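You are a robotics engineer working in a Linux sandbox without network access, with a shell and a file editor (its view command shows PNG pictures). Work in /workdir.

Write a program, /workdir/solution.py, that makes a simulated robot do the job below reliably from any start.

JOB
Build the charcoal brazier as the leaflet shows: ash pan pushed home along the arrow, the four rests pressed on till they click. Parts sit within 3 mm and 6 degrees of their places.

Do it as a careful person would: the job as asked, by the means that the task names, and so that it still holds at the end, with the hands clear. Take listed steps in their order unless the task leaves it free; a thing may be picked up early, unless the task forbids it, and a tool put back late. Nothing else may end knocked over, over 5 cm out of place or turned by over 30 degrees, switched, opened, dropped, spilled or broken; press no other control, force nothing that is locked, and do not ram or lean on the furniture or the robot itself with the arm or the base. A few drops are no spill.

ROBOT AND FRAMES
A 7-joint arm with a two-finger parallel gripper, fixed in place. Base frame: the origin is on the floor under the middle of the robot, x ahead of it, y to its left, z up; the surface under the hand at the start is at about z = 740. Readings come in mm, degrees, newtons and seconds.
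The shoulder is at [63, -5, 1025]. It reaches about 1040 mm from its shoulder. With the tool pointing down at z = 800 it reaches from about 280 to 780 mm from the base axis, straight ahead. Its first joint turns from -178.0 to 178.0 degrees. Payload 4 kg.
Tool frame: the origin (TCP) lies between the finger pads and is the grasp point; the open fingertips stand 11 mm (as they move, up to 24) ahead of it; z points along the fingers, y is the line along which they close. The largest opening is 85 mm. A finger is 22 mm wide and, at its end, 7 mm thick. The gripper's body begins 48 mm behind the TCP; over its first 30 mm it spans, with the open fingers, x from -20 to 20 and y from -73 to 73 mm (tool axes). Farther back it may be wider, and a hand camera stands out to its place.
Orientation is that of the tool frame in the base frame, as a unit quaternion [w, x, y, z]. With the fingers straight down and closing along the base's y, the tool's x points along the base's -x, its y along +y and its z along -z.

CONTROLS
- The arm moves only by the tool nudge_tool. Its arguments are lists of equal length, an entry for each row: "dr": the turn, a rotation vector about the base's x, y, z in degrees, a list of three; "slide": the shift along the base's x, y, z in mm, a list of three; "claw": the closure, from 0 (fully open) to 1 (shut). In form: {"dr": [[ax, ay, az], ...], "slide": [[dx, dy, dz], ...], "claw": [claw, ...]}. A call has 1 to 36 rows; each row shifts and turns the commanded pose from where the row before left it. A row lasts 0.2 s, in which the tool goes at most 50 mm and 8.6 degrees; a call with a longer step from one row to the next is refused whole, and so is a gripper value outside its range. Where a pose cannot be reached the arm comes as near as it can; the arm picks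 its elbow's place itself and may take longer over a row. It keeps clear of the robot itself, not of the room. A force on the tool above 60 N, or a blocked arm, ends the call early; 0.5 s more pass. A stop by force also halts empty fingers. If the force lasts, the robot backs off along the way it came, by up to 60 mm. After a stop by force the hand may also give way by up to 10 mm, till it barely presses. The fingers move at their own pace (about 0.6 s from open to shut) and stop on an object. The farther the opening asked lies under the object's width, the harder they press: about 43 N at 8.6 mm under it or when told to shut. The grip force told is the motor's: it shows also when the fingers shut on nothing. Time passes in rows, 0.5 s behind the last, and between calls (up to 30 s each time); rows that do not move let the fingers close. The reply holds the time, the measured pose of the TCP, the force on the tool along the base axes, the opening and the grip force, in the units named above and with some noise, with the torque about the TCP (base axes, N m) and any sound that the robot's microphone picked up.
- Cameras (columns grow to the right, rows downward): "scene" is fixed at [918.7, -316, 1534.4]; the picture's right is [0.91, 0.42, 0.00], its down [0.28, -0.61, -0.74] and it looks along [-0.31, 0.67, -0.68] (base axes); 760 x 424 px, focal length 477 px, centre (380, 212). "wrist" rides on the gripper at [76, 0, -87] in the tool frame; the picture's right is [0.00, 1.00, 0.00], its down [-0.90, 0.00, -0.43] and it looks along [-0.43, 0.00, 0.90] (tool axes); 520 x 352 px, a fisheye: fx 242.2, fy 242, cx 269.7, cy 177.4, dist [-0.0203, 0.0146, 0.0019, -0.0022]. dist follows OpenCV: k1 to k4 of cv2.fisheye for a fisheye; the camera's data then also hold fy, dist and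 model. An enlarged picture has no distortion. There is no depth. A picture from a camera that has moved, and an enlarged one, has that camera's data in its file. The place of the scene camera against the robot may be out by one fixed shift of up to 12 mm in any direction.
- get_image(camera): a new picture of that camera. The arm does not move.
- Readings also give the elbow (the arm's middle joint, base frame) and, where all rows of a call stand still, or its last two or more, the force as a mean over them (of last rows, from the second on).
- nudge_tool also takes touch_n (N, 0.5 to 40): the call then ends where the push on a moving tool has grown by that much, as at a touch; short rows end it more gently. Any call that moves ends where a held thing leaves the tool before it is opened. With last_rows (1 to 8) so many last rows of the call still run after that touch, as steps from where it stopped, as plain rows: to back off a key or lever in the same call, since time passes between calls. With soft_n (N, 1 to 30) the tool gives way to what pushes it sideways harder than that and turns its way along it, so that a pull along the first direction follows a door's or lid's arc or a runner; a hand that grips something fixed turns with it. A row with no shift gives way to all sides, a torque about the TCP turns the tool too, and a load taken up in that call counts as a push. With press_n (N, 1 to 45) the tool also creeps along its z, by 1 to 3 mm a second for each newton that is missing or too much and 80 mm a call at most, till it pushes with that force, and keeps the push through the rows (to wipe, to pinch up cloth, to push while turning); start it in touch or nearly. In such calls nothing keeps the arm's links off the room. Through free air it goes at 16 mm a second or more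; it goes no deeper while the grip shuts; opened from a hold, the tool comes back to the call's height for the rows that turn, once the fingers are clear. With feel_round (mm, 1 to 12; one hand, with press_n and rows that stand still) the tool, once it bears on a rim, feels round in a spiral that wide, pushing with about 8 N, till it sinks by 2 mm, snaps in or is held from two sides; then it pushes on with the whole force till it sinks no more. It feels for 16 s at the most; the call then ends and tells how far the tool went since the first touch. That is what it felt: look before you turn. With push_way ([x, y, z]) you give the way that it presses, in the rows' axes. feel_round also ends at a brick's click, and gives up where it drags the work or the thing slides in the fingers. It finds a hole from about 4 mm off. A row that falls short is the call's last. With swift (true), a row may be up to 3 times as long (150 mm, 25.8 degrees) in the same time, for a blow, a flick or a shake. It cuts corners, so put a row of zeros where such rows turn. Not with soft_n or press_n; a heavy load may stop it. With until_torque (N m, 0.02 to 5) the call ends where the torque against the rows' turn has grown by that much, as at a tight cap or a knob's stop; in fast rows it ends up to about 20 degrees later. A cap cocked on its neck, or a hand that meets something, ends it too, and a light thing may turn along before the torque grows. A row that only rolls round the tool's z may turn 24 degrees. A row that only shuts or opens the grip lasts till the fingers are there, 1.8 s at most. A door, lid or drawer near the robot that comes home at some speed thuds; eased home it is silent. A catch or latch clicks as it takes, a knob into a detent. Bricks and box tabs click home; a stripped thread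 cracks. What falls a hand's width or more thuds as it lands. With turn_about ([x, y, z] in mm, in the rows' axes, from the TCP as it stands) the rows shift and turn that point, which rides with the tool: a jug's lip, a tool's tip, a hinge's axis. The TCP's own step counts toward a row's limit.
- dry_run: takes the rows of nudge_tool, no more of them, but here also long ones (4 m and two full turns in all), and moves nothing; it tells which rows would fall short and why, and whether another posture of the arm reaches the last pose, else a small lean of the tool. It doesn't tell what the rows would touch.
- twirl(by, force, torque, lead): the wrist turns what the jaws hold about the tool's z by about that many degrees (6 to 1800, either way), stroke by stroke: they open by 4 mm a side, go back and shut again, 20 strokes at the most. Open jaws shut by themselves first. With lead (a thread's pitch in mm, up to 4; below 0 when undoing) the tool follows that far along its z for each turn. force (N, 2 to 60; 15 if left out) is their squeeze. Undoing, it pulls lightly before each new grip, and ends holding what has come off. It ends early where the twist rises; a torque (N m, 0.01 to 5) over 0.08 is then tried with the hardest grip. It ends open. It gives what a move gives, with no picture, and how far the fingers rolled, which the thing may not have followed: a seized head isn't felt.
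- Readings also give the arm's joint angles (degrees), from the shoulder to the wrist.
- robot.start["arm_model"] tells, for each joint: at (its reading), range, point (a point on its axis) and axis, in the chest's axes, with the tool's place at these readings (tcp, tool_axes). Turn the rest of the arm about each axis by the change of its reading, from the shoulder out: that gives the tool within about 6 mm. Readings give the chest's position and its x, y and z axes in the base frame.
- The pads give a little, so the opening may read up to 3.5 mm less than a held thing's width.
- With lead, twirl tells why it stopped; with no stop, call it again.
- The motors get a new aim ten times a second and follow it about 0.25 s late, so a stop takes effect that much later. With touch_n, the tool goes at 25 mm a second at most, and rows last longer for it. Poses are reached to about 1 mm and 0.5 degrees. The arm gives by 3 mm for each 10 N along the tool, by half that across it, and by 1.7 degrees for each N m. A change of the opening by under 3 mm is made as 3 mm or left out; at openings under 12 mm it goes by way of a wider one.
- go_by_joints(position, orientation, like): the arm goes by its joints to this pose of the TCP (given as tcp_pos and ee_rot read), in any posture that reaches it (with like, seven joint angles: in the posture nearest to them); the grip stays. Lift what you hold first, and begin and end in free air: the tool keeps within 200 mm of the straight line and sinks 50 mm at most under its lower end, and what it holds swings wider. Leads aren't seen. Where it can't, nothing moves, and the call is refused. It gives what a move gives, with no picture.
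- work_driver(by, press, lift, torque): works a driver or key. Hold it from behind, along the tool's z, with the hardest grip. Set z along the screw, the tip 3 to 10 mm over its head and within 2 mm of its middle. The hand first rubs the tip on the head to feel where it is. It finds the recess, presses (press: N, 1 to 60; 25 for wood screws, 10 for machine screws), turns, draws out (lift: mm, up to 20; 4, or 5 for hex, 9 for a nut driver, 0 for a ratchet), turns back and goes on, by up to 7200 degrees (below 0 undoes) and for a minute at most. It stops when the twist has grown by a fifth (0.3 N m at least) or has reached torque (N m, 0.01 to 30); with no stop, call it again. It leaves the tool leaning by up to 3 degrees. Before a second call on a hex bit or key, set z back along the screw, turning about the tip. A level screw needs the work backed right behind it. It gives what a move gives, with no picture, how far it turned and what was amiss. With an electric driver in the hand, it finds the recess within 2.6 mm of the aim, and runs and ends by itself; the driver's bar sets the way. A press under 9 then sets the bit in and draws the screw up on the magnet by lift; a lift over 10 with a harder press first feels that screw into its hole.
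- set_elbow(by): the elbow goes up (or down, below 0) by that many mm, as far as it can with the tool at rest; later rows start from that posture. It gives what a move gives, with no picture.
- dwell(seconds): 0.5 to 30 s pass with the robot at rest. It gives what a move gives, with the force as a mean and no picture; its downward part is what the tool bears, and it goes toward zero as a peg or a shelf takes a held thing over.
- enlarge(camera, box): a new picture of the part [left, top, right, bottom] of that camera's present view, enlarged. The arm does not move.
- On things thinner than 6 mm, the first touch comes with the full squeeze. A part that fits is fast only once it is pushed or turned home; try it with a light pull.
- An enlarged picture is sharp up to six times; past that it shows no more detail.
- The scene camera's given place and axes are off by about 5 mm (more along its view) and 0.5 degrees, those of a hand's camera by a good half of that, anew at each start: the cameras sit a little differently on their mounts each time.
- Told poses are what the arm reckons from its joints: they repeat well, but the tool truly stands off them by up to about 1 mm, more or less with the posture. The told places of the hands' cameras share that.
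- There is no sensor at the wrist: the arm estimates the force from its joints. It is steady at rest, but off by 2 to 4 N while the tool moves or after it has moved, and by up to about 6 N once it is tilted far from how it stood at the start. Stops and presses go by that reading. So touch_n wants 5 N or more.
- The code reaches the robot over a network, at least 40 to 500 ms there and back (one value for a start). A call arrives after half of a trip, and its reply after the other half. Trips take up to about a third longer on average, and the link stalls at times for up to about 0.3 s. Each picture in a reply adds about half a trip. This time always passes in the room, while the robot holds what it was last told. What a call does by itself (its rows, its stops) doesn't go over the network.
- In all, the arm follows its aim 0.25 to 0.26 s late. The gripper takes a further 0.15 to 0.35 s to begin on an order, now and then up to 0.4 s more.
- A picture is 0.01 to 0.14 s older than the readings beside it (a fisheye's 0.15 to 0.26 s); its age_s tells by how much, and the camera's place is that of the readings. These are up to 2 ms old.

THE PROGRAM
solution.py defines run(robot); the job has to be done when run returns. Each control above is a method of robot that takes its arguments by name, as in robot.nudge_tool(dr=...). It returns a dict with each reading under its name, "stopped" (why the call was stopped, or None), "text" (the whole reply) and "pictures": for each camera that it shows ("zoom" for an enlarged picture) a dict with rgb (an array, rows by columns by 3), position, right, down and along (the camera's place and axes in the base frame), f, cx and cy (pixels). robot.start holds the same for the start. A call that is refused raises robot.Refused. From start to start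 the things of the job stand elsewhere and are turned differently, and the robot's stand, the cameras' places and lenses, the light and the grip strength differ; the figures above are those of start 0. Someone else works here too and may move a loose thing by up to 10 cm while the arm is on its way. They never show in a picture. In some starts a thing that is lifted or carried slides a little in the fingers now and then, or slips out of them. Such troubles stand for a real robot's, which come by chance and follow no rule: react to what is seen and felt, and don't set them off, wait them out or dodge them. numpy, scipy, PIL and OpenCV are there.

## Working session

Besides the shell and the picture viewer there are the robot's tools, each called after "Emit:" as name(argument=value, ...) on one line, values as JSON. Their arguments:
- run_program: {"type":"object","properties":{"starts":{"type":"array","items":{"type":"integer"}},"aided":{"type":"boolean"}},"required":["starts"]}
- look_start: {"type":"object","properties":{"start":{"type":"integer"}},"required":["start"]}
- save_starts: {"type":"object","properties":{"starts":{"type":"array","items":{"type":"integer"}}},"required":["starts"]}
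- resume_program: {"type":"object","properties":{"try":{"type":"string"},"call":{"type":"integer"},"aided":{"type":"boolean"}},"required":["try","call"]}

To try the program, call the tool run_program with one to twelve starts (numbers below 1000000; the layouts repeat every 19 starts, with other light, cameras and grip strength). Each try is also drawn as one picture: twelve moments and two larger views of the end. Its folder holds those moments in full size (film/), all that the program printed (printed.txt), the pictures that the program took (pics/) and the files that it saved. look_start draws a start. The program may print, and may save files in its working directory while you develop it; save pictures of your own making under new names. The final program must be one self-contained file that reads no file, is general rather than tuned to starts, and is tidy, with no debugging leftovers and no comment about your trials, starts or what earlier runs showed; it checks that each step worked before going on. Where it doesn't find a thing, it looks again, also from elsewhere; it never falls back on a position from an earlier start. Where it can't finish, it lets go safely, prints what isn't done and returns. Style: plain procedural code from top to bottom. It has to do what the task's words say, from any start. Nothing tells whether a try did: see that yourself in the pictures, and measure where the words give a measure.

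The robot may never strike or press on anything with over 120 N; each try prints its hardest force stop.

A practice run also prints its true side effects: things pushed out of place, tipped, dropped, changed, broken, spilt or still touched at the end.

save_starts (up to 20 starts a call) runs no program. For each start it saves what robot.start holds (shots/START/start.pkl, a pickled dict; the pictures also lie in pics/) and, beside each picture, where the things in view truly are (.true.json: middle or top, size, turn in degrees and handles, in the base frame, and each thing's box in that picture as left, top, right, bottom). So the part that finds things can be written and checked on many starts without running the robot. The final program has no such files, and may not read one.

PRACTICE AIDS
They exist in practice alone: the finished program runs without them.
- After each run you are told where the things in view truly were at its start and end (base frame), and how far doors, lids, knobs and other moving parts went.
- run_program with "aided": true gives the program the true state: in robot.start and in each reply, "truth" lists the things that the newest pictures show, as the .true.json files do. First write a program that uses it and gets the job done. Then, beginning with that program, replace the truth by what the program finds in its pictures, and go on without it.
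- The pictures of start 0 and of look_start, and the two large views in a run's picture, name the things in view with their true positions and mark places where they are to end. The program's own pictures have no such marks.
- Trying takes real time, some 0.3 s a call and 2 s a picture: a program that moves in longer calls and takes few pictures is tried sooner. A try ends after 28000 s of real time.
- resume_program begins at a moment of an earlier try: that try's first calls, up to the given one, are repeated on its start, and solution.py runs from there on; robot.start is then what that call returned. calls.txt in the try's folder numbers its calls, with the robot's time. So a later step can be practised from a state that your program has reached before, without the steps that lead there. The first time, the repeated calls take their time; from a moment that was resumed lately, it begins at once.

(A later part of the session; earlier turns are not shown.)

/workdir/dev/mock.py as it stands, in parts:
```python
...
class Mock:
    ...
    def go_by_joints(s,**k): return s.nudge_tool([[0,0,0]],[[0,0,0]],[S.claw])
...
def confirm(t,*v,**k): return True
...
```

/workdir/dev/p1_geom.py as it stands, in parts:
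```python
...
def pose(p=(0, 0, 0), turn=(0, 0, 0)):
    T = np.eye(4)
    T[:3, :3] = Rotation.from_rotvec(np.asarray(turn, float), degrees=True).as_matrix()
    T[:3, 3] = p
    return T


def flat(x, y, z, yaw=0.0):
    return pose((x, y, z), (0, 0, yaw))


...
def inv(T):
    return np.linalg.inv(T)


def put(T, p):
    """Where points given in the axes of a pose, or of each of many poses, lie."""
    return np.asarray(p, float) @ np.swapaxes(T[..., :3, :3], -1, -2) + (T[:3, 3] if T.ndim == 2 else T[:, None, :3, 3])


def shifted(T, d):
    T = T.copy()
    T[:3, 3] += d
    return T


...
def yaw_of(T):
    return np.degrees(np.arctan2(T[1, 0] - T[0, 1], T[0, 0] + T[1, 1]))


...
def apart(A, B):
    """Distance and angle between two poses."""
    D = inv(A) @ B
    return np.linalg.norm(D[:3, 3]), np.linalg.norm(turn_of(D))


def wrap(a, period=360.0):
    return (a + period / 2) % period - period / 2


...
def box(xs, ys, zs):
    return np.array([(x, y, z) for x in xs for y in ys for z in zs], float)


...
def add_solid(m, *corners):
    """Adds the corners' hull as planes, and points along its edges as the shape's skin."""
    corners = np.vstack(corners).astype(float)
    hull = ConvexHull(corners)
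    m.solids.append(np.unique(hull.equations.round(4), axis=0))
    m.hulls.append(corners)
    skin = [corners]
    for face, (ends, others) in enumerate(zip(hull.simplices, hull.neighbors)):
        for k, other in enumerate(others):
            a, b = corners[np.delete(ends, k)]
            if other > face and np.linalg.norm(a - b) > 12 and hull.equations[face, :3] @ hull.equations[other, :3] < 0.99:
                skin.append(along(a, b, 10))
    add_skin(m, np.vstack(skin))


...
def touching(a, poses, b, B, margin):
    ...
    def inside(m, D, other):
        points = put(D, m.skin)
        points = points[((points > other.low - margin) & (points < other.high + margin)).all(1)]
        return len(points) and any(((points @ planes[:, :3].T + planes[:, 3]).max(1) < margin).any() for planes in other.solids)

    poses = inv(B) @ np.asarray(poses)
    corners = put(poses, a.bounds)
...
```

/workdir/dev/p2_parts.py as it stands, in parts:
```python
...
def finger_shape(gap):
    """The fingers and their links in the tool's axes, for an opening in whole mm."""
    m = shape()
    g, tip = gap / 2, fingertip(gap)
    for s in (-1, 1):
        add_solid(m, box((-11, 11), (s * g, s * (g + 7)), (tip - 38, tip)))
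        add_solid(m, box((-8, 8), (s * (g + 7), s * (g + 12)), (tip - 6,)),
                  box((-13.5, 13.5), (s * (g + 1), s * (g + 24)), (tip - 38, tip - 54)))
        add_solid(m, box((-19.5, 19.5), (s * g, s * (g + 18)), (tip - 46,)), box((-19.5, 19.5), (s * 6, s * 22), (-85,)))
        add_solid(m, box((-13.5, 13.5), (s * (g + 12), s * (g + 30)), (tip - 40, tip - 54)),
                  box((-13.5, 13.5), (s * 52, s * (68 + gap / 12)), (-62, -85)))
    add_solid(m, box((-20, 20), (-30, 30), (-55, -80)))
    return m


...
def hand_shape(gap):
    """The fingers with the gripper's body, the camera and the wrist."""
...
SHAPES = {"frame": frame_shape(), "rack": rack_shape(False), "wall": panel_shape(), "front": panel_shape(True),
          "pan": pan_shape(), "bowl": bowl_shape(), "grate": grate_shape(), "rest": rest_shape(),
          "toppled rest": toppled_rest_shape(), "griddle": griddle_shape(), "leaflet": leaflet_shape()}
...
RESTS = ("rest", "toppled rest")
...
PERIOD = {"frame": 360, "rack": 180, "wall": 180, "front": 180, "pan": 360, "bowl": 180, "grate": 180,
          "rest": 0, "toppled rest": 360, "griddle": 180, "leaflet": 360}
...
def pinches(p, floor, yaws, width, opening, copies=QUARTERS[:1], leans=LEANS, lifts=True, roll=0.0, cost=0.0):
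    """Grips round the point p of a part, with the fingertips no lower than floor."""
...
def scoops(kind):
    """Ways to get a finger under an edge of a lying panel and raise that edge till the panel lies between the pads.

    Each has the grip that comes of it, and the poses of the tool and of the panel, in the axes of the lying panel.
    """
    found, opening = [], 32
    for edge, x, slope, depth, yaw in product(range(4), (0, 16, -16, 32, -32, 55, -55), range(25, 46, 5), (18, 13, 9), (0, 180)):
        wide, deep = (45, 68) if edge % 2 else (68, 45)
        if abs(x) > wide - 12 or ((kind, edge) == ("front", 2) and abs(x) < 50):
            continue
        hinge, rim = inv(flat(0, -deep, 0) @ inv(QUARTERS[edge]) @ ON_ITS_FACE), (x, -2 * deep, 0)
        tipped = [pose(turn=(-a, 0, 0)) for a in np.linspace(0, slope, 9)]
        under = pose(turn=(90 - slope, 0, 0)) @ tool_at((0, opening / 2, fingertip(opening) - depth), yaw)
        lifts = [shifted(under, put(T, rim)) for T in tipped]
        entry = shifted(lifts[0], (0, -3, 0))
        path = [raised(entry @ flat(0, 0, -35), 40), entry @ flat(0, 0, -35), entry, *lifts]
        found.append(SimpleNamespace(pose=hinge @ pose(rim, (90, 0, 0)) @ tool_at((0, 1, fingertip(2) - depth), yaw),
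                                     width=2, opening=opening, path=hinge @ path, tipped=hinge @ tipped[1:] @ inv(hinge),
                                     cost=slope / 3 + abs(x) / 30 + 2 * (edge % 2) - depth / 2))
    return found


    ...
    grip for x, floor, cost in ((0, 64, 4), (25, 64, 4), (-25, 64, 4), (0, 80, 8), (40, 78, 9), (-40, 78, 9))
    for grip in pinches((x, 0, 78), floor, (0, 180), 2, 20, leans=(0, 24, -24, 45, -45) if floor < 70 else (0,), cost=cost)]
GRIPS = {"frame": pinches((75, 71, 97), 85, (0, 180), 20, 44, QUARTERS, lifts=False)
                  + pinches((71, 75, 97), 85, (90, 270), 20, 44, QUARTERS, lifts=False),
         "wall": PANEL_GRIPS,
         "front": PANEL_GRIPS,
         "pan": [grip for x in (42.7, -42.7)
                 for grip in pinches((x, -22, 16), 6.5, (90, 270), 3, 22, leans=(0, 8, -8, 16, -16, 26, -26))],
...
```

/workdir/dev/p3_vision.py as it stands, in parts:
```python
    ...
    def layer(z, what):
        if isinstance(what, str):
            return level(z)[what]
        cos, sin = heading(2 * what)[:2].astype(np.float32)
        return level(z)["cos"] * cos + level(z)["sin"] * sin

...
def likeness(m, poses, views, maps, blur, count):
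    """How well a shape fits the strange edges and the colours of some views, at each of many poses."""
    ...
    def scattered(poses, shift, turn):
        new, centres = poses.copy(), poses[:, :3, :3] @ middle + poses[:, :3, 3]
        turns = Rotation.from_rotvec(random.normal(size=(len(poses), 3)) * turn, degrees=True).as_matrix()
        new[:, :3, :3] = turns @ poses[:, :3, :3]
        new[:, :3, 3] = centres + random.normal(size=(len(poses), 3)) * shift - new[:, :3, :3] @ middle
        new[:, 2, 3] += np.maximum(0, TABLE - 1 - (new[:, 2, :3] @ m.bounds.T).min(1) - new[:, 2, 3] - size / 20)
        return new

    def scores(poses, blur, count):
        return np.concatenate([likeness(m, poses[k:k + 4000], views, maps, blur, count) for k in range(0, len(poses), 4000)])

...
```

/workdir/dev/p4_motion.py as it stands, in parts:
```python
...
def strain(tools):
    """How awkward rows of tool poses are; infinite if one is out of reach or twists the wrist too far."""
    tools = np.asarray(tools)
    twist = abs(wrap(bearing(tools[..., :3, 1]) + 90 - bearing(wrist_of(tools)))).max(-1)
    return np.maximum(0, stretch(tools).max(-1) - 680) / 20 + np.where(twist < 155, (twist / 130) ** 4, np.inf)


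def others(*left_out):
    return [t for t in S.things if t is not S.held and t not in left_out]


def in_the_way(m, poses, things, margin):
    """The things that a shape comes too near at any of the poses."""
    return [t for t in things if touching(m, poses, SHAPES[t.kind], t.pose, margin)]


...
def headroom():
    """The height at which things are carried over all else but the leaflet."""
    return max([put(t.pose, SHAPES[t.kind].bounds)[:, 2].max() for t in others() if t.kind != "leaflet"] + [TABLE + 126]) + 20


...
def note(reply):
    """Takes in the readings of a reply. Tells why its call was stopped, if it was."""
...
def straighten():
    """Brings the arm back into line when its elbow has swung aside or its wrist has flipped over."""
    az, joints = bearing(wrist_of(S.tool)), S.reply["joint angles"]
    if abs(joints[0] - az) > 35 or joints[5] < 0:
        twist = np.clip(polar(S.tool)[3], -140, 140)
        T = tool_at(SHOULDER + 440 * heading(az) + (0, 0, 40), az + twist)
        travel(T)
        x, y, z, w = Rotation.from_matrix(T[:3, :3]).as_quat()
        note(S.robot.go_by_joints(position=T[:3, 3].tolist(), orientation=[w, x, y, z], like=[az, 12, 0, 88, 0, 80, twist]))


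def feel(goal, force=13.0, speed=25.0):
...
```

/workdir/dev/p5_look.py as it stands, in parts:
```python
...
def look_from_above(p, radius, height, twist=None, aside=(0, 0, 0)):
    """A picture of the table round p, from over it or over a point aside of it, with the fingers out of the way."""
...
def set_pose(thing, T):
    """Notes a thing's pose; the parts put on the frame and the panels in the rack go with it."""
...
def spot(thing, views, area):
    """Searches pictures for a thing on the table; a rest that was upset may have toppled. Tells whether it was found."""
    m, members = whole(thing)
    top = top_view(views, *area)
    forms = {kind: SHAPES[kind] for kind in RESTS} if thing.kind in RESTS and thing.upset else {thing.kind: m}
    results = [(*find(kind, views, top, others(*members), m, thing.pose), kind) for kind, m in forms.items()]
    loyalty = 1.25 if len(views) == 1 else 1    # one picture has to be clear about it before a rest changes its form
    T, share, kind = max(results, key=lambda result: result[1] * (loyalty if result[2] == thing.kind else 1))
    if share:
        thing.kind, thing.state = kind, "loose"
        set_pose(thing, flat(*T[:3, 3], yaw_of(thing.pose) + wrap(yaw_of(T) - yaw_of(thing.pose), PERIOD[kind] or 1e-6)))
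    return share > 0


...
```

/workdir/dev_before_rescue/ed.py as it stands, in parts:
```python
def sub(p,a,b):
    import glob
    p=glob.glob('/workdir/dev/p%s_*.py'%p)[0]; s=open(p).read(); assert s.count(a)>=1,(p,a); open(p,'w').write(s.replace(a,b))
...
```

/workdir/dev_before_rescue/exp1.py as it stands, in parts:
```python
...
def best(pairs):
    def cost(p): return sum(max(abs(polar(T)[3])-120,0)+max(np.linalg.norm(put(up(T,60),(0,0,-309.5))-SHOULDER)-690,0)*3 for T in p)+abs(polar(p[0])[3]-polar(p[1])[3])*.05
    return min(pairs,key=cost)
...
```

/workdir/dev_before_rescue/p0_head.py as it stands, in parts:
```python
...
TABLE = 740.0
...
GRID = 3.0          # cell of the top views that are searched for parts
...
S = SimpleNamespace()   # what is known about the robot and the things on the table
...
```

```bash
cd /workdir && cat dev/p3_vision.py
```

```text
# ---------------------------------------------------------------- pictures

def mount_of(shot, tool):
    """The camera's pose in the tool's axes, as it is told."""
    u, _, v = np.linalg.svd(np.column_stack([shot["right"], shot["down"], shot["along"]]))
    return inv(tool) @ from_axes(shot["position"], *(u @ v).T)


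def fisheye(points, tool):
    """Where points lie in the hand camera's own picture."""
    q = put(inv(tool @ S.mount), points)
    r = np.hypot(q[:, 0], q[:, 1]) + 1e-9
    a = np.minimum(np.arctan2(r, q[:, 2]), 1.5)
    a = a * np.polyval([*S.lens["dist"][::-1], 1], a * a)
    return q[:, :2] * (a / r)[:, None] * (S.lens["f"], S.lens["fy"]) + (S.lens["cx"], S.lens["cy"])


def picture(points):
    """An enlarged picture of the hand camera that takes in the points as far as it can."""
    note(S.robot.dwell(seconds=0.5))
    uv = fisheye(points, S.tool)
    first = np.array([60, 0])
    last = np.array(S.lens["rgb"].shape[1::-1]) - first
    low = np.clip(np.minimum(uv.min(0) - 8, uv.mean(0) - 100), first, last - 200)
    high = np.clip(uv.max(0) + 8, low + 200, last)
    return view_of(S.robot.enlarge(camera="wrist", box=[int(v) for v in (*low, *high)])["pictures"]["zoom"])


def view_of(shot):
    rgb = shot["rgb"].astype(np.float32)
    view = SimpleNamespace(tool=S.tool, f=shot["f"], centre=np.array([shot["cx"], shot["cy"]]),
                           size=np.array(rgb.shape[1::-1]), hand=finger_shape(round(S.gap)),
                           tone=cv2.GaussianBlur(16 * np.sqrt(rgb + 4), (0, 0), 0.6), colours=colours(rgb))
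    covered = np.zeros(rgb.shape[:2], np.uint8)
    for corners in view.hand.hulls:
        uv, depth = project(view, put(S.tool, corners))
        cv2.fillConvexPoly(covered, cv2.convexHull(uv[depth > 1].astype(np.int32)), 1)
    view.free = 1 - cv2.dilate(covered, np.ones((9, 9))).astype(np.float32)
    return view


def colours(rgb):
    """How well each pixel fits each colour, from -1 to 1. Brightness is judged against the table's wood."""
    r, g, b = np.moveaxis(cv2.GaussianBlur(rgb, (0, 0), 0.7), 2, 0)
    warmth, hue = (r - b) / (r + 20), (g - b) / np.maximum(r - b, 10)
    wooden = ramp(warmth, 0.28, 0.4) * ramp(hue, 0.15, 0.3)
    table = wooden > 0.9
    light = (r + g) / (np.median((r + g)[table]) if table.sum() > 2000 else 380)
    fits = {"wood": wooden * ramp(light, 0.5, 0.75), "dark": ramp(light, 0.7, 0.5),
            "pale": ramp(warmth, 0.25, 0.12) * ramp(light, 0.55, 0.75),
            "red": ramp(warmth, 0.3, 0.42) * ramp(hue, 0.36, 0.22),
            "yellow": 0.5 + ramp(warmth, 0.15, 0.35) * (ramp(hue, 0.25, 0.85) - 0.5)}
    return {name: (2 * share - 1).astype(np.float32) for name, share in fits.items()}


def camera(view):
    return view.tool @ S.mount


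def project(view, points):
    q = put(inv(camera(view)), points)
    return q[..., :2] / np.maximum(q[..., 2:], 1) * view.f + view.centre, q[..., 2]


def sample(image, uv):
    uv = uv.astype(np.float32)
    return cv2.remap(image, uv[..., 0], uv[..., 1], cv2.INTER_LINEAR)


# ---------------------------------------------------------------- finding a thing on the table

def top_view(views, centre, half):
    """A part of the table as seen from straight above.

    Its layer(z, what) maps, at the height z, a colour or the strength of edges that run at some angle.
    """
    low, high = np.subtract(centre, half), np.add(centre, half)
    x, y = np.meshgrid(np.arange(low[0], high[0], GRID), np.arange(low[1], high[1], GRID))

    @lru_cache(12)
    def level(z):
        points = np.dstack([x, y, 0 * x + TABLE + z])
        sums, total = 0, 1e-6
        for view in views:
            uv, depth = project(view, points)
            eye = camera(view)[:3, 3]
            seen = cv2.erode(sample(view.free, uv) * (depth > 1), np.ones((3, 3))) > 0.99
            weight = (seen * ((eye[2] - TABLE) ** 2 / ((points - eye) ** 2).sum(2)) ** 3).astype(np.float32)
            tone = sample(cv2.GaussianBlur(view.tone, (0, 0), 0.3 * GRID * view.f / (eye[2] - TABLE)), uv)
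            gx, gy = cv2.Sobel(tone, -1, 1, 0, ksize=1), cv2.Sobel(tone, -1, 0, 1, ksize=1)
            xx, yy, xy = (cv2.GaussianBlur((a * b).sum(2), (0, 0), 0.6) for a, b in ((gx, gx), (gy, gy), (gx, gy)))
            layers = [(yy - xx) / (xx + yy + 900), -2 * xy / (xx + yy + 900)]
            sums = sums + weight * np.array(layers + [sample(image, uv) for image in view.colours.values()])
            total = total + weight
        return dict(zip(["cos", "sin", *views[0].colours], sums / (total + 0.003)))

    @lru_cache(48)
    def layer(z, what):
        if isinstance(what, str):
            return level(z)[what]
        cos, sin = heading(2 * what)[:2].astype(np.float32)
        return level(z)["cos"] * cos + level(z)["sin"] * sin

    return SimpleNamespace(layer=layer, low=low, size=x.shape)


def search(kind, m, top):
    """The poses on the table at which a shape matches a top view, the best first, each with its score."""
    level = (abs(m.ways[:, 2]) < 0.1) & (m.radii == 0) & ~hidden(m.points, (0, 0, 500), m, np.eye(4))
    keep = np.flatnonzero(level)[::max(1, level.sum() // 110)]
    marks = [(p, bearing(way), 1 / len(keep)) for p, way in zip(m.points[keep], m.ways[keep])]
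    marks += [(p, colour, weight / len(points)) for colour, weight, points in m.paints for p in points]
    radius = max(np.hypot(*p[:2]) for p, _, _ in marks)
    pad = int(radius / GRID) + 2
    rows, columns = top.size
    best = np.full((rows - 2 * pad, columns - 2 * pad), -9, np.float32)
    yaws = np.zeros_like(best)
    for yaw in np.linspace(0, PERIOD[kind], int(np.radians(PERIOD[kind]) * radius / 9) + 1, endpoint=False):
        score = np.zeros_like(best)
        cells = pad + np.rint(put(flat(0, 0, 0, yaw), [p for p, _, _ in marks]) / GRID).astype(int)
        for (p, what, weight), (u, v, _) in zip(marks, cells):
            image = top.layer(6 * round(p[2] / 6), what if isinstance(what, str) else 15 * round((what + yaw) / 15) % 180)
            cv2.scaleAdd(image[v:v + len(best), u:u + best.shape[1]], weight, score, score)
        yaws[score > best] = yaw
        best = np.maximum(best, score)
    peaks = np.argwhere(best == cv2.dilate(best, np.ones((9, 9))))
    peaks = sorted(peaks, key=lambda cell: -best[tuple(cell)])[:30]
    return [(float(best[v, u]), flat(*(top.low + GRID * (pad + np.array([u, v]))), TABLE, yaws[v, u])) for v, u in peaks]


# ---------------------------------------------------------------- fitting a shape's edges to pictures

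def edge_profiles(m, T, view, blinds, width):
    """For each visible edge point: its place, how its picture shifts as it moves, and the edges across it."""
    eye = camera(view)[:3, 3]
    ways = m.ways @ T[:3, :3].T
    points = put(T, m.points)
    points += m.radii[:, None] * unit(np.cross(ways, points - eye))
    uv, depth = project(view, points)
    keep = (depth > 15) & (uv > 4).all(1) & (uv < view.size - 5).all(1)
    keep &= np.linalg.norm(np.cross(ways, unit(points - eye)), axis=1) > 0.15
    for other, B in [(m, T), (view.hand, view.tool), *blinds]:
        keep[keep] = ~hidden(points[keep], eye, other, B)
    points, ways, uv = points[keep], ways[keep], uv[keep]
    offsets = np.arange(-width - 1, width + 1.1, 0.5)
    if not keep.any():
        return points, points, np.zeros((0, len(offsets) - 4))
    tangent = unit(project(view, points + 0.1 * ways)[0] - uv)
    normal = tangent[:, ::-1] * (-1, 1)
    pull = np.column_stack([((project(view, points + 0.1 * d)[0] - uv) * normal).sum(1) * 10 for d in np.eye(3)])
    across = uv[:, None] + offsets[:, None] * normal[:, None]
    tone = sum(cv2.remap(view.tone, *np.moveaxis(across + k * tangent[:, None], 2, 0).astype(np.float32),
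                         cv2.INTER_LINEAR, borderMode=cv2.BORDER_REPLICATE) for k in (-1.5, 0, 1.5)) / 3
    return points, pull, np.linalg.norm(tone[:, 3:-1] - tone[:, 1:-3], axis=2)


def levers(points, pull, A):
    """How far edge points shift in their picture for shifts along, and turns about, the axes of A."""
    return np.hstack([pull @ A[:3, :3], np.radians(np.cross(points - A[:3, 3], pull) @ A[:3, :3])])


def best_overlay(J, profiles, spread):
    """The change of pose that lays most edge points on edges, by a narrowing random search."""
    random = np.random.default_rng(0)
    strength = (profiles / (profiles + 15)).astype(np.float32)
    strength -= cv2.blur(strength, (15, 1))
    count, middle = len(J), (profiles.shape[1] - 1) / 2
    mean, cover = np.zeros(len(spread)), np.diag(spread ** 2)
    for blur in (3, 2.5, 2, 1.5, 1, 1, 0.7):
        tries = random.multivariate_normal(mean, cover, 1200)
        cells = np.clip(np.rint(2 * tries @ J.T + middle), 0, 2 * middle).astype(int)
        score = cv2.GaussianBlur(strength, (13, 1), blur)[np.arange(count), cells].mean(1)
        elite = tries[np.argsort(-score + 0.002 * ((tries / spread) ** 2).sum(1))[:30]]
        mean, cover = elite[:8].mean(0), 1.5 * np.cov(elite.T) + np.diag((0.01 * spread) ** 2)
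    return mean


def nearest_edges(profiles):
    """Offset of the sharpest edge near the middle of each profile, and how much it counts."""
    offsets = (np.arange(profiles.shape[1]) - (profiles.shape[1] - 1) / 2) / 2
    a, b, c = profiles[:, :-2], profiles[:, 1:-1], profiles[:, 2:]
    peak = (b > a) & (b >= c) & (b > 3.5)
    k = np.argmax(peak * np.minimum(b, 30) * np.exp(-0.25 * offsets[1:-1] ** 2), axis=1)
    a, b, c, peak = (v[np.arange(len(k)), k] for v in (a, b, c, peak))
    return offsets[k + 1] + peak * 0.25 * (a - c) / np.minimum(a - 2 * b + c, -1e-6), peak * np.minimum(b / 15, 1)


def fit(m, T, views, spread, axes=None, blinds=(), trim=None):
    """The pose near T at which a shape's edges lie on those of the pictures, and the share of them that do.

    spread tells how far the pose may be off along and about the axes of a pose (its own, if none is given).
    With a spread for trim, the camera's place on the hand is corrected too.
    """
    axes = T if axes is None else axes
    spread = np.maximum(np.r_[spread, np.zeros(6) if trim is None else trim], 1e-3)
    total = np.zeros(12)
    scale = max(view.f / np.linalg.norm(camera(view)[:3, 3] - put(T, m.points.mean(0))) for view in views)
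    for width in (int(np.clip(2.5 * scale * spread[:3].max(), 20, 60)), 3, 3, 3):
        seen = [edge_profiles(m, T, view, blinds, width) for view in views]
        J = np.vstack([np.hstack([levers(points, pull, axes), -levers(points, pull, camera(view))])
                       for view, (points, pull, _) in zip(views, seen)])
        profiles = np.vstack([profile for _, _, profile in seen])
        if len(J) < 8:
            return T, 0.0
        if width > 3:
            step = best_overlay(J[::1 + len(J) // 500], profiles[::1 + len(J) // 500], spread)
        else:
            offsets, weights = nearest_edges(profiles)
            step = np.zeros(12)
            for _ in range(5):
                trust = weights / (1 + (offsets - J @ step) ** 2 / 1.5) ** 2 * min(1, 150 / len(J))
                step = np.linalg.solve(J.T @ (J * trust[:, None]) + np.diag(spread ** -2),
                                       J.T @ (trust * offsets) - total / spread ** 2)
        total += step
        T = axes @ pose(step[:3], step[3:6]) @ inv(axes) @ T
        if trim is not None:
            S.mount = S.mount @ pose(step[6:9], step[9:])
    return T, float(np.mean(weights * (abs(offsets - J @ step) < 1.0)))


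# ---------------------------------------------------------------- finding a thing that may lie anyhow

def strange_edges(view, known):
    """Maps of a view: the distance to the nearest edge of each direction that no known thing explains,
    and the height below which the known things hide what there is."""
    eye = camera(view)[:3, 3]
    slopes = np.array([cv2.Sobel(view.tone, -1, *order) for order in ((1, 0), (0, 1))])
    gx, gy = np.take_along_axis(slopes, (slopes ** 2).sum(0).argmax(2)[None, ..., None], 3)[..., 0]
    edges = (cv2.Canny(gx.astype(np.int16), gy.astype(np.int16), 25, 55, L2gradient=True) > 0) & (view.free > 0)
    pixels = box(*(np.arange(0, n, 3) for n in view.size[::-1]), (0,))[:, 1::-1]
    rays = np.c_[(pixels - view.centre) / view.f, np.ones(len(pixels))] @ camera(view)[:3, :3].T
    ground = eye + rays * (TABLE - eye[2]) / np.minimum(rays[:, 2:], -0.1)
    covers = [cover(put(inv(B), ground), put(inv(B), eye), m.solids) for m, B in known]
    covered = np.max([np.sign(c) if m is SHAPES["leaflet"] else c for c, (m, _) in zip(covers, known)], 0)
    floor = (TABLE + covered * (eye[2] - TABLE)).reshape(len(np.unique(pixels[:, 1])), -1)
    floor = cv2.resize(cv2.erode(floor, np.ones((2, 2))), None, fx=3, fy=3)[:view.size[1], :view.size[0]]
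    floor[view.free == 0] = floor[[0, -1]] = floor[:, [0, -1]] = np.inf
    explained = np.zeros((8, *edges.shape), np.uint8)
    for m, B in known:
        u, v, slant, length, z = outline(view, m.points, m.ways, m.radii, B[None])
        for k in np.flatnonzero(z[0] > floor[v[0], u[0]] - 6):
            cv2.circle(explained[slant[0, k]], (u[0, k], v[0, k]), 3, 1, -1)
    slant = np.degrees(np.arctan2(gx, -gy))
    lines = [edges & (abs(wrap(slant - 22.5 * k, 180)) < 20) & ~explained[[k - 1, k, k - 7]].any(0) for k in range(8)]
    return np.array([cv2.distanceTransform(1 - line.astype(np.uint8), cv2.DIST_L2, 3) for line in lines]), floor


def outline(view, points, ways, radii, poses):
    """For edge points at many poses: their pixel, direction (one of eight), foreshortening and height."""
    local = (inv(camera(view)) @ poses).astype(np.float32)
    q = local[:, :3, :3] @ points.T.astype(np.float32) + local[:, :3, 3:]
    w = local[:, :3, :3] @ ways.T.astype(np.float32)
    depth = np.maximum(q[:, 2], 20)
    x, y = q[:, 0] / depth, q[:, 1] / depth
    dx, dy = w[:, 0] - x * w[:, 2], w[:, 1] - y * w[:, 2]
    length = np.hypot(dx, dy) + 1e-6
    aside = radii.astype(np.float32) / depth / length
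    u, v = (np.clip(c * view.f + middle + 0.5, 0, size - 1).astype(int)
            for c, middle, size in zip((x - dy * aside, y + dx * aside), view.centre, view.size))
    slant = np.rint(np.arctan2(dy, dx) * (8 / np.pi)).astype(int) % 8
    return u, v, slant, length, poses[:, 2, :3] @ points.T + poses[:, 2, 3:]


def likeness(m, poses, views, maps, blur, count):
    """How well a shape fits the strange edges and the colours of some views, at each of many poses."""
    keep = np.flatnonzero(~hidden(m.points, (0, 0, 500), m, np.eye(4)))
    keep = keep[::max(1, len(keep) // count)]
    score = np.zeros(len(poses))
    for view, (distance, floor) in zip(views, maps):
        u, v, slant, length, z = outline(view, m.points[keep], m.ways[keep], m.radii[keep], poses)
        near = np.maximum(0, 1 - distance[slant, v, u] / blur)
        score += ((near - 0.25) * np.minimum(length, 1) * (z > floor[v, u] - 6)).mean(1)
        for colour, weight, points in m.paints:
            if isinstance(colour, str) and weight > 0:
                u, v, _, _, z = outline(view, points, points, np.zeros(len(points)), poses)
                score += min(weight, 0.4) / 2 * (view.colours[colour][v, u] * (z > floor[v, u] - 6)).mean(1)
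    return score / len(views)


def locate(m, attitudes, p, radius, views, known, guesses):
    """The pose that best fits a shape which has fallen near p, in about one of the attitudes or at a guess.

    Many random poses are tried, and the best of them are varied in ever smaller steps.
    """
    random = np.random.default_rng(0)
    maps = [strange_edges(view, known) for view in views]
    middle, size = m.middle, np.linalg.norm(m.high - m.low)

    def scattered(poses, shift, turn):
        new, centres = poses.copy(), poses[:, :3, :3] @ middle + poses[:, :3, 3]
        turns = Rotation.from_rotvec(random.normal(size=(len(poses), 3)) * turn, degrees=True).as_matrix()
        new[:, :3, :3] = turns @ poses[:, :3, :3]
        new[:, :3, 3] = centres + random.normal(size=(len(poses), 3)) * shift - new[:, :3, :3] @ middle
        new[:, 2, 3] += np.maximum(0, TABLE - 1 - (new[:, 2, :3] @ m.bounds.T).min(1) - new[:, 2, 3] - size / 20)
        return new

    def scores(poses, blur, count):
        return np.concatenate([likeness(m, poses[k:k + 4000], views, maps, blur, count) for k in range(0, len(poses), 4000)])

    count = int(60000 + 3000 * radius)
    poses = np.array([shifted(flat(0, 0, 0, yaw) @ A @ pose(-middle), (*p[:2], 0)) for A in attitudes for yaw in range(0, 360, 4)])
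    poses = scattered(poses[random.integers(len(poses), size=count)], (radius, radius, 0), random.uniform(0, 35, (count, 1)))
    poses[:, 2, 3] = TABLE - (poses[:, 2, :3] @ m.skin[::len(m.skin) // 30 + 1].T).min(1) + 125 * random.random(count) ** 2.5
    poses = np.array([*guesses, *poses[np.argsort(-scores(poses, 5 + size / 14, 40))[:500]]])
    for step, blur, keep in zip(np.geomspace(9, 0.8, 12), np.geomspace(5 + size / 14, 2.5, 12), np.geomspace(400, 12, 12)):
        brood = scattered(np.repeat(poses, 40, 0), step * np.array([0.7, 0.7, 1.2]), step * 150 / size)
        brood[::40] = poses
        score = scores(brood, blur, 70).reshape(-1, 40)
        poses = brood[40 * np.arange(len(poses)) + score.argmax(1)][np.argsort(-score.max(1))[:int(keep)]]
    poses = np.array([fit(m, T, views, (2, 2, 2, *[250 / size] * 3), blinds=known)[0] for T in [*poses, *guesses]])
    return poses[scores(poses, 2.5, 400).argmax()]
```

```bash
cd /workdir && awk 'length>120{print FILENAME":"FNR": "length}' dev/p[0-9]_*.py; cat dev/mk.sh; python -m pyflakes --version; python - <<'E'
import ast,re,glob
src=''.join(open(f).read() for f in sorted(glob.glob('/workdir/dev/p[0-9]_*.py')))
t=ast.parse(src)
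names=[n.name for n in t.body if isinstance(n,(ast.FunctionDef,ast.ClassDef))]
for n in t.body:
    if isinstance(n,ast.Assign):
        for x in n.targets:
            names+= [e.id for e in ast.walk(x) if isinstance(e,ast.Name)]
print([n for n in names if len(re.findall(r'\b%s\b'%n,src))<2])
print([n for n in set(names) if names.count(n)>1])
E
```

```text
dev/p1_geom.py:149: 123
dev/p1_geom.py:203: 128
dev/p2_parts.py:188: 121
dev/p2_parts.py:264: 129
dev/p2_parts.py:275: 121
dev/p2_parts.py:285: 124
dev/p3_vision.py:122: 122
dev/p3_vision.py:128: 121
dev/p3_vision.py:298: 125
dev/p3_vision.py:301: 131
dev/p3_vision.py:302: 125
dev/p3_vision.py:303: 125
dev/p3_vision.py:305: 123
dev/p4_motion.py:65: 126
dev/p4_motion.py:202: 124
dev/p5_look.py:184: 121
dev/p5_look.py:193: 121
dev/p6_plan.py:87: 121
dev/p6_plan.py:186: 121
dev/p6_plan.py:197: 124
dev/p6_plan.py:262: 126
dev/p6_plan.py:264: 125
dev/p7_job.py:80: 121
dev/p7_job.py:147: 129
#!/bin/sh
# mk.sh [dev]
cd /workdir; cat dev/p[0-9]_*.py > solution.py
[ "$1" = dev ] && cat dev/wrap.py >> solution.py
python -c "import ast;ast.parse(open('solution.py').read())"
[]
[]
python3.13: No module named pyflakes
```

```bash
cd /workdir && cp -r dev/p[0-9]_*.py dev/bak2/ 2>/dev/null; mkdir -p dev/bak3 && cp dev/p[0-9]_*.py dev/bak3/ && cat dev/ed.py && cat > /tmp/e.py <<'E'
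exec(open('/workdir/dev/ed.py').read())
sub(1,'''            if other > face and np.linalg.norm(a - b) > 12 and hull.equations[face, :3] @ hull.equations[other, :3] < 0.99:
''','''            bent = hull.equations[face, :3] @ hull.equations[other, :3] < 0.99
            if other > face and bent and np.linalg.norm(a - b) > 12:
''')
sub(1,'''        return len(points) and any(((points @ planes[:, :3].T + planes[:, 3]).max(1) < margin).any() for planes in other.solids)
''','''        return len(points) and any(((points @ planes[:, :3].T + planes[:, 3]).max(1) < margin).any()
                                   for planes in other.solids)
''')
sub(2,'''        add_solid(m, box((-19.5, 19.5), (s * g, s * (g + 18)), (tip - 46,)), box((-19.5, 19.5), (s * 6, s * 22), (-85,)))
''','''        add_solid(m, box((-19.5, 19.5), (s * g, s * (g + 18)), (tip - 46,)),
                  box((-19.5, 19.5), (s * 6, s * 22), (-85,)))
''')
sub(2,'''    for edge, x, slope, depth, yaw in product(range(4), (0, 16, -16, 32, -32, 55, -55), range(25, 46, 5), (18, 13, 9), (0, 180)):
''','''    along_edge = (0, 16, -16, 32, -32, 55, -55)
    for edge, x, slope, depth, yaw in product(range(4), along_edge, range(25, 46, 5), (18, 13, 9), (0, 180)):
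''')
sub(2,'''                                     width=2, opening=opening, path=hinge @ path, tipped=hinge @ tipped[1:] @ inv(hinge),
''','''                                     width=2, opening=opening, path=hinge @ path,
                                     tipped=hinge @ tipped[1:] @ inv(hinge),
''')
sub(2,'''    for grip in pinches((x, 0, 78), floor, (0, 180), 2, 20, leans=(0, 24, -24, 45, -45) if floor < 70 else (0,), cost=cost)]
''','''    for grip in pinches((x, 0, 78), floor, (0, 180), 2, 20, cost=cost,
                        leans=(0, 24, -24, 45, -45) if floor < 70 else (0,))]
''')
sub(3,'''            image = top.layer(6 * round(p[2] / 6), what if isinstance(what, str) else 15 * round((what + yaw) / 15) % 180)
''','''            what = what if isinstance(what, str) else 15 * round((what + yaw) / 15) % 180
            image = top.layer(6 * round(p[2] / 6), what)
''')
sub(3,'''    return [(float(best[v, u]), flat(*(top.low + GRID * (pad + np.array([u, v]))), TABLE, yaws[v, u])) for v, u in peaks]
''','''    return [(float(best[v, u]), flat(*(top.low + GRID * (pad + np.array([u, v]))), TABLE, yaws[v, u]))
            for v, u in peaks]
''')
sub(3,'''        return np.concatenate([likeness(m, poses[k:k + 4000], views, maps, blur, count) for k in range(0, len(poses), 4000)])
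''','''        return np.concatenate([likeness(m, poses[k:k + 4000], views, maps, blur, count)
                               for k in range(0, len(poses), 4000)])
''')
sub(3,'''    poses = np.array([shifted(flat(0, 0, 0, yaw) @ A @ pose(-middle), (*p[:2], 0)) for A in attitudes for yaw in range(0, 360, 4)])
    poses = scattered(poses[random.integers(len(poses), size=count)], (radius, radius, 0), random.uniform(0, 35, (count, 1)))
    poses[:, 2, 3] = TABLE - (poses[:, 2, :3] @ m.skin[::len(m.skin) // 30 + 1].T).min(1) + 125 * random.random(count) ** 2.5
    poses = np.array([*guesses, *poses[np.argsort(-scores(poses, 5 + size / 14, 40))[:500]]])
    for step, blur, keep in zip(np.geomspace(9, 0.8, 12), np.geomspace(5 + size / 14, 2.5, 12), np.geomspace(400, 12, 12)):
''','''    poses = np.array([flat(*p[:2], 0, yaw) @ A @ pose(-middle) for A in attitudes for yaw in range(0, 360, 4)])
    poses = poses[random.integers(len(poses), size=count)]
    poses = scattered(poses, (radius, radius, 0), random.uniform(0, 35, (count, 1)))
    lowest = (poses[:, 2, :3] @ m.skin[::len(m.skin) // 30 + 1].T).min(1)
    poses[:, 2, 3] = TABLE - lowest + 125 * random.random(count) ** 2.5
    poses = np.array([*guesses, *poses[np.argsort(-scores(poses, 5 + size / 14, 40))[:500]]])
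    for step, blur, keep in np.geomspace((9, 5 + size / 14, 400), (0.8, 2.5, 12), 12):
''')
sub(4,'''    return max([put(t.pose, SHAPES[t.kind].bounds)[:, 2].max() for t in others() if t.kind != "leaflet"] + [TABLE + 126]) + 20
''','''    tops = [put(t.pose, SHAPES[t.kind].bounds)[:, 2].max() for t in others() if t.kind != "leaflet"]
    return max(tops + [TABLE + 126]) + 20
''')
sub(4,'''        note(S.robot.go_by_joints(position=T[:3, 3].tolist(), orientation=[w, x, y, z], like=[az, 12, 0, 88, 0, 80, twist]))
''','''        note(S.robot.go_by_joints(position=T[:3, 3].tolist(), orientation=[w, x, y, z],
                                  like=[az, 12, 0, 88, 0, 80, twist]))
''')
sub(5,'''    forms = {kind: SHAPES[kind] for kind in RESTS} if thing.kind in RESTS and thing.upset else {thing.kind: m}
''','''    forms = {kind: SHAPES[kind] for kind in RESTS} if thing.kind in RESTS and thing.upset else {thing.kind: m}
''')
E
python /tmp/e.py; for l in p5_look.py:184 p5_look.py:193 p6_plan.py:87 p6_plan.py:186 p6_plan.py:197 p6_plan.py:262 p6_plan.py:264 p7_job.py:80 p7_job.py:147; do sed -n "${l#*:}p" dev/${l%:*}; done; awk 'length>120{print FILENAME":"FNR": "length": "$0}' dev/p[0-9]_*.py
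```

```text
def sub(p,a,b):
    import glob
    p=glob.glob('/workdir/dev/p%s_*.py'%p)[0]; s=open(p).read(); assert s.count(a)>=1,(p,a); open(p,'w').write(s.replace(a,b))
def fn(p,name,text):
    """replace top-level function"""
    import glob,re
    p=glob.glob('/workdir/dev/p%s_*.py'%p)[0]; s=open(p).read()
    m=re.search(r'^def %s\(.*?(?=^\S|\Z)'%name,s[:],re.S|re.M); a=s.index('def %s('%name) if s.startswith('def %s('%name) else s.index('\ndef %s('%name)+1
    m=re.compile(r'\n\n\n(?=\S)|\n*\Z').search(s,a); b=m.start()
    open(p,'w').write(s[:a]+text.strip('\n')+s[b:] if text else s[:a]+s[m.end():])
    """Searches pictures for a thing on the table; a rest that was upset may have toppled. Tells whether it was found."""
        set_pose(thing, flat(*T[:3, 3], yaw_of(thing.pose) + wrap(yaw_of(T) - yaw_of(thing.pose), PERIOD[kind] or 1e-6)))
    moves = [(np.linalg.norm(d) + abs(turn) * m.high[0] / 70, d, turn) for d in [np.zeros(3), *shifts] for turn in turns]
    """The next drag on a fallen panel's way to the table's edge, where it is to jut out for a finger to get under it."""
        if lengths[k] > 12 and all(map(is_light, met)) and not all(in_the_way(hand_shape(0), [T], heavy, 6) for T in tools):
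        grips = [grip for grip in GRIPS[kind] if grip.lifts and (grip.pose[1, 2] > 0.1 if kind == "pan" else grip.lean <= 24)]
        if all(in_the_way(hand_shape(grips[g].opening), tools[g], fixed, 6) for g in np.flatnonzero(strain(tools) < np.inf)):
    """Stands the griddle, which hangs from its handle, on its far edge, and lowers it round that edge towards a pose."""
    if not confirm(panel, look_from_above(put(before, SHAPES[panel.kind].middle), 110, 300)) or apart(before, panel.pose)[0] > 5:
dev/p5_look.py:184: 121:     """Searches pictures for a thing on the table; a rest that was upset may have toppled. Tells whether it was found."""
dev/p5_look.py:193: 121:         set_pose(thing, flat(*T[:3, 3], yaw_of(thing.pose) + wrap(yaw_of(T) - yaw_of(thing.pose), PERIOD[kind] or 1e-6)))
dev/p6_plan.py:87: 121:     moves = [(np.linalg.norm(d) + abs(turn) * m.high[0] / 70, d, turn) for d in [np.zeros(3), *shifts] for turn in turns]
dev/p6_plan.py:186: 121:     """The next drag on a fallen panel's way to the table's edge, where it is to jut out for a finger to get under it."""
dev/p6_plan.py:197: 124:         if lengths[k] > 12 and all(map(is_light, met)) and not all(in_the_way(hand_shape(0), [T], heavy, 6) for T in tools):
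dev/p6_plan.py:262: 126:         grips = [grip for grip in GRIPS[kind] if grip.lifts and (grip.pose[1, 2] > 0.1 if kind == "pan" else grip.lean <= 24)]
dev/p6_plan.py:264: 125:         if all(in_the_way(hand_shape(grips[g].opening), tools[g], fixed, 6) for g in np.flatnonzero(strain(tools) < np.inf)):
dev/p7_job.py:80: 121:     """Stands the griddle, which hangs from its handle, on its far edge, and lowers it round that edge towards a pose."""
dev/p7_job.py:147: 129:     if not confirm(panel, look_from_above(put(before, SHAPES[panel.kind].middle), 110, 300)) or apart(before, panel.pose)[0] > 5:
```

```bash
cd /workdir && cat > /tmp/e.py <<'E'
exec(open('/workdir/dev/ed.py').read())
sub(5,'"""Searches pictures for a thing on the table; a rest that was upset may have toppled. Tells whether it was found."""','"""Searches pictures for a thing on the table; an upset rest may have toppled. Tells whether it was found."""')
sub(5,'''        set_pose(thing, flat(*T[:3, 3], yaw_of(thing.pose) + wrap(yaw_of(T) - yaw_of(thing.pose), PERIOD[kind] or 1e-6)))
''','''        turn = wrap(yaw_of(T) - yaw_of(thing.pose), PERIOD[kind] or 1e-6)
        set_pose(thing, flat(*T[:3, 3], yaw_of(thing.pose) + turn))
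''')
sub(6,'''    moves = [(np.linalg.norm(d) + abs(turn) * m.high[0] / 70, d, turn) for d in [np.zeros(3), *shifts] for turn in turns]
''','''    moves = [(np.linalg.norm(d) + abs(turn) * m.high[0] / 70, d, turn)
             for d in [np.zeros(3), *shifts] for turn in turns]
''')
sub(6,'''"""The next drag on a fallen panel's way to the table's edge, where it is to jut out for a finger to get under it."""''','''"""The next drag on a fallen panel's way to the table's edge, where a finger can get under it."""''')
sub(6,'''        if lengths[k] > 12 and all(map(is_light, met)) and not all(in_the_way(hand_shape(0), [T], heavy, 6) for T in tools):
''','''        if (lengths[k] > 12 and all(map(is_light, met))
                and not all(in_the_way(hand_shape(0), [T], heavy, 6) for T in tools)):
''')
sub(6,'''        grips = [grip for grip in GRIPS[kind] if grip.lifts and (grip.pose[1, 2] > 0.1 if kind == "pan" else grip.lean <= 24)]
''','''        grips = [grip for grip in GRIPS[kind]
                 if grip.lifts and (grip.pose[1, 2] > 0.1 if kind == "pan" else grip.lean <= 24)]
''')
sub(6,'''        if all(in_the_way(hand_shape(grips[g].opening), tools[g], fixed, 6) for g in np.flatnonzero(strain(tools) < np.inf)):
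''','''        reached = np.flatnonzero(strain(tools) < np.inf)
        if all(in_the_way(hand_shape(grips[g].opening), tools[g], fixed, 6) for g in reached):
''')
sub(7,'''"""Stands the griddle, which hangs from its handle, on its far edge, and lowers it round that edge towards a pose."""''','''"""Stands the griddle, hanging from its handle, on its far edge and lowers it round that edge towards a pose."""''')
sub(7,'''    if not confirm(panel, look_from_above(put(before, SHAPES[panel.kind].middle), 110, 300)) or apart(before, panel.pose)[0] > 5:
''','''    view = look_from_above(put(before, SHAPES[panel.kind].middle), 110, 300)
    if not confirm(panel, view) or apart(before, panel.pose)[0] > 5:
''')
E
python /tmp/e.py; awk 'length>120{print FILENAME":"FNR": "length": "$0}' dev/p[0-9]_*.py; export OMP_NUM_THREADS=1; dev/mk.sh dev; timeout 400 python dev/mock.py "range(3)" 2>&1 | tail -12; python - <<'E'
import numpy as np
print(np.geomspace((9, 5 + 160 / 14, 400), (0.8, 2.5, 12), 12)[[0,5,-1]])
E
ls dev/*.py | tr '\n' ' '
```

```text
The brazier is built.
L 0 robot 459s calls 239 pics 92 cpu 28s grid/36 [slide frame 25 30°] fram wall/24 wall/24 wall fron pan/8 bowl/24 grat/12 rest/12 rest/24 rest/12 rest grid/36 {('wall', 'hand-griddle'): 4, ('bowl', 'hand-bowl'): 1, ('griddle', 'hand-griddle'): 4}
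The brazier is built.
L 1 robot 457s calls 240 pics 91 cpu 6s [slide frame 25 30°] fram/12 wall/12 wall wall/24 fron pan/8 [slide bowl 0 45°] bowl/24 bowl/36 grat rest/12 rest rest rest/12 grid/12 {('bowl', 'hand-bowl'): 1, ('griddle', 'hand-griddle'): 4}
The brazier is built.
L 2 robot 416s calls 211 pics 85 cpu 6s wall wall wall/12 fron pan/8 bowl grat rest/12 rest rest rest/12 grid {('bowl', 'hand-bowl'): 1, ('griddle', 'hand-griddle'): 4}
[[  9.          16.42857143 400.        ]
 [  2.9953385    6.98129932  81.2535566 ]
 [  0.8          2.5         12.        ]]
dev/coll.py dev/dims1.py dev/dims2.py dev/dims3.py dev/drops.py dev/ed.py dev/exp1.py dev/exp10.py dev/exp11.py dev/exp12.py dev/exp1b.py dev/exp2b.py dev/exp3b.py dev/exp4.py dev/exp5.py dev/exp6.py dev/exp7.py dev/exp8.py dev/exp9.py dev/explib.py dev/fitdims.py dev/grip.py dev/lay.py dev/leaf.py dev/lib.py dev/mock.py dev/mock2.py dev/mock3.py dev/mock4.py dev/mont.py dev/old_geom.py dev/old_motion.py dev/p0_head.py dev/p1_geom.py dev/p2_parts.py dev/p3_vision.py dev/p4_motion.py dev/p5_look.py dev/p6_plan.py dev/p7_job.py dev/resume.py dev/sab.py dev/strip.py dev/t_cal.py dev/t_cmp.py dev/t_dbg.py dev/t_edge.py dev/t_edge2.py dev/t_flat.py dev/t_flat2.py dev/t_gauge.py dev/t_grate.py dev/t_grid.py dev/t_hover.py dev/t_j6.py dev/t_loc.py dev/t_look.py dev/t_moves.py dev/t_off.py dev/t_pan.py dev/t_pan2.py dev/t_pan3.py dev/t_red.py dev/t_rest2.py dev/t_rest3.py dev/t_rest4.py dev/t_rest5.py dev/t_rest6.py dev/t_rests.py dev/t_scoop.py dev/t_scoop2.py dev/t_scoop3.py dev/t_search.py dev/t_sits.py dev/t_stock.py dev/t_table.py dev/t_top.py dev/t_work.py dev/tri.py dev/v_loc.py dev/wrap.py 
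```

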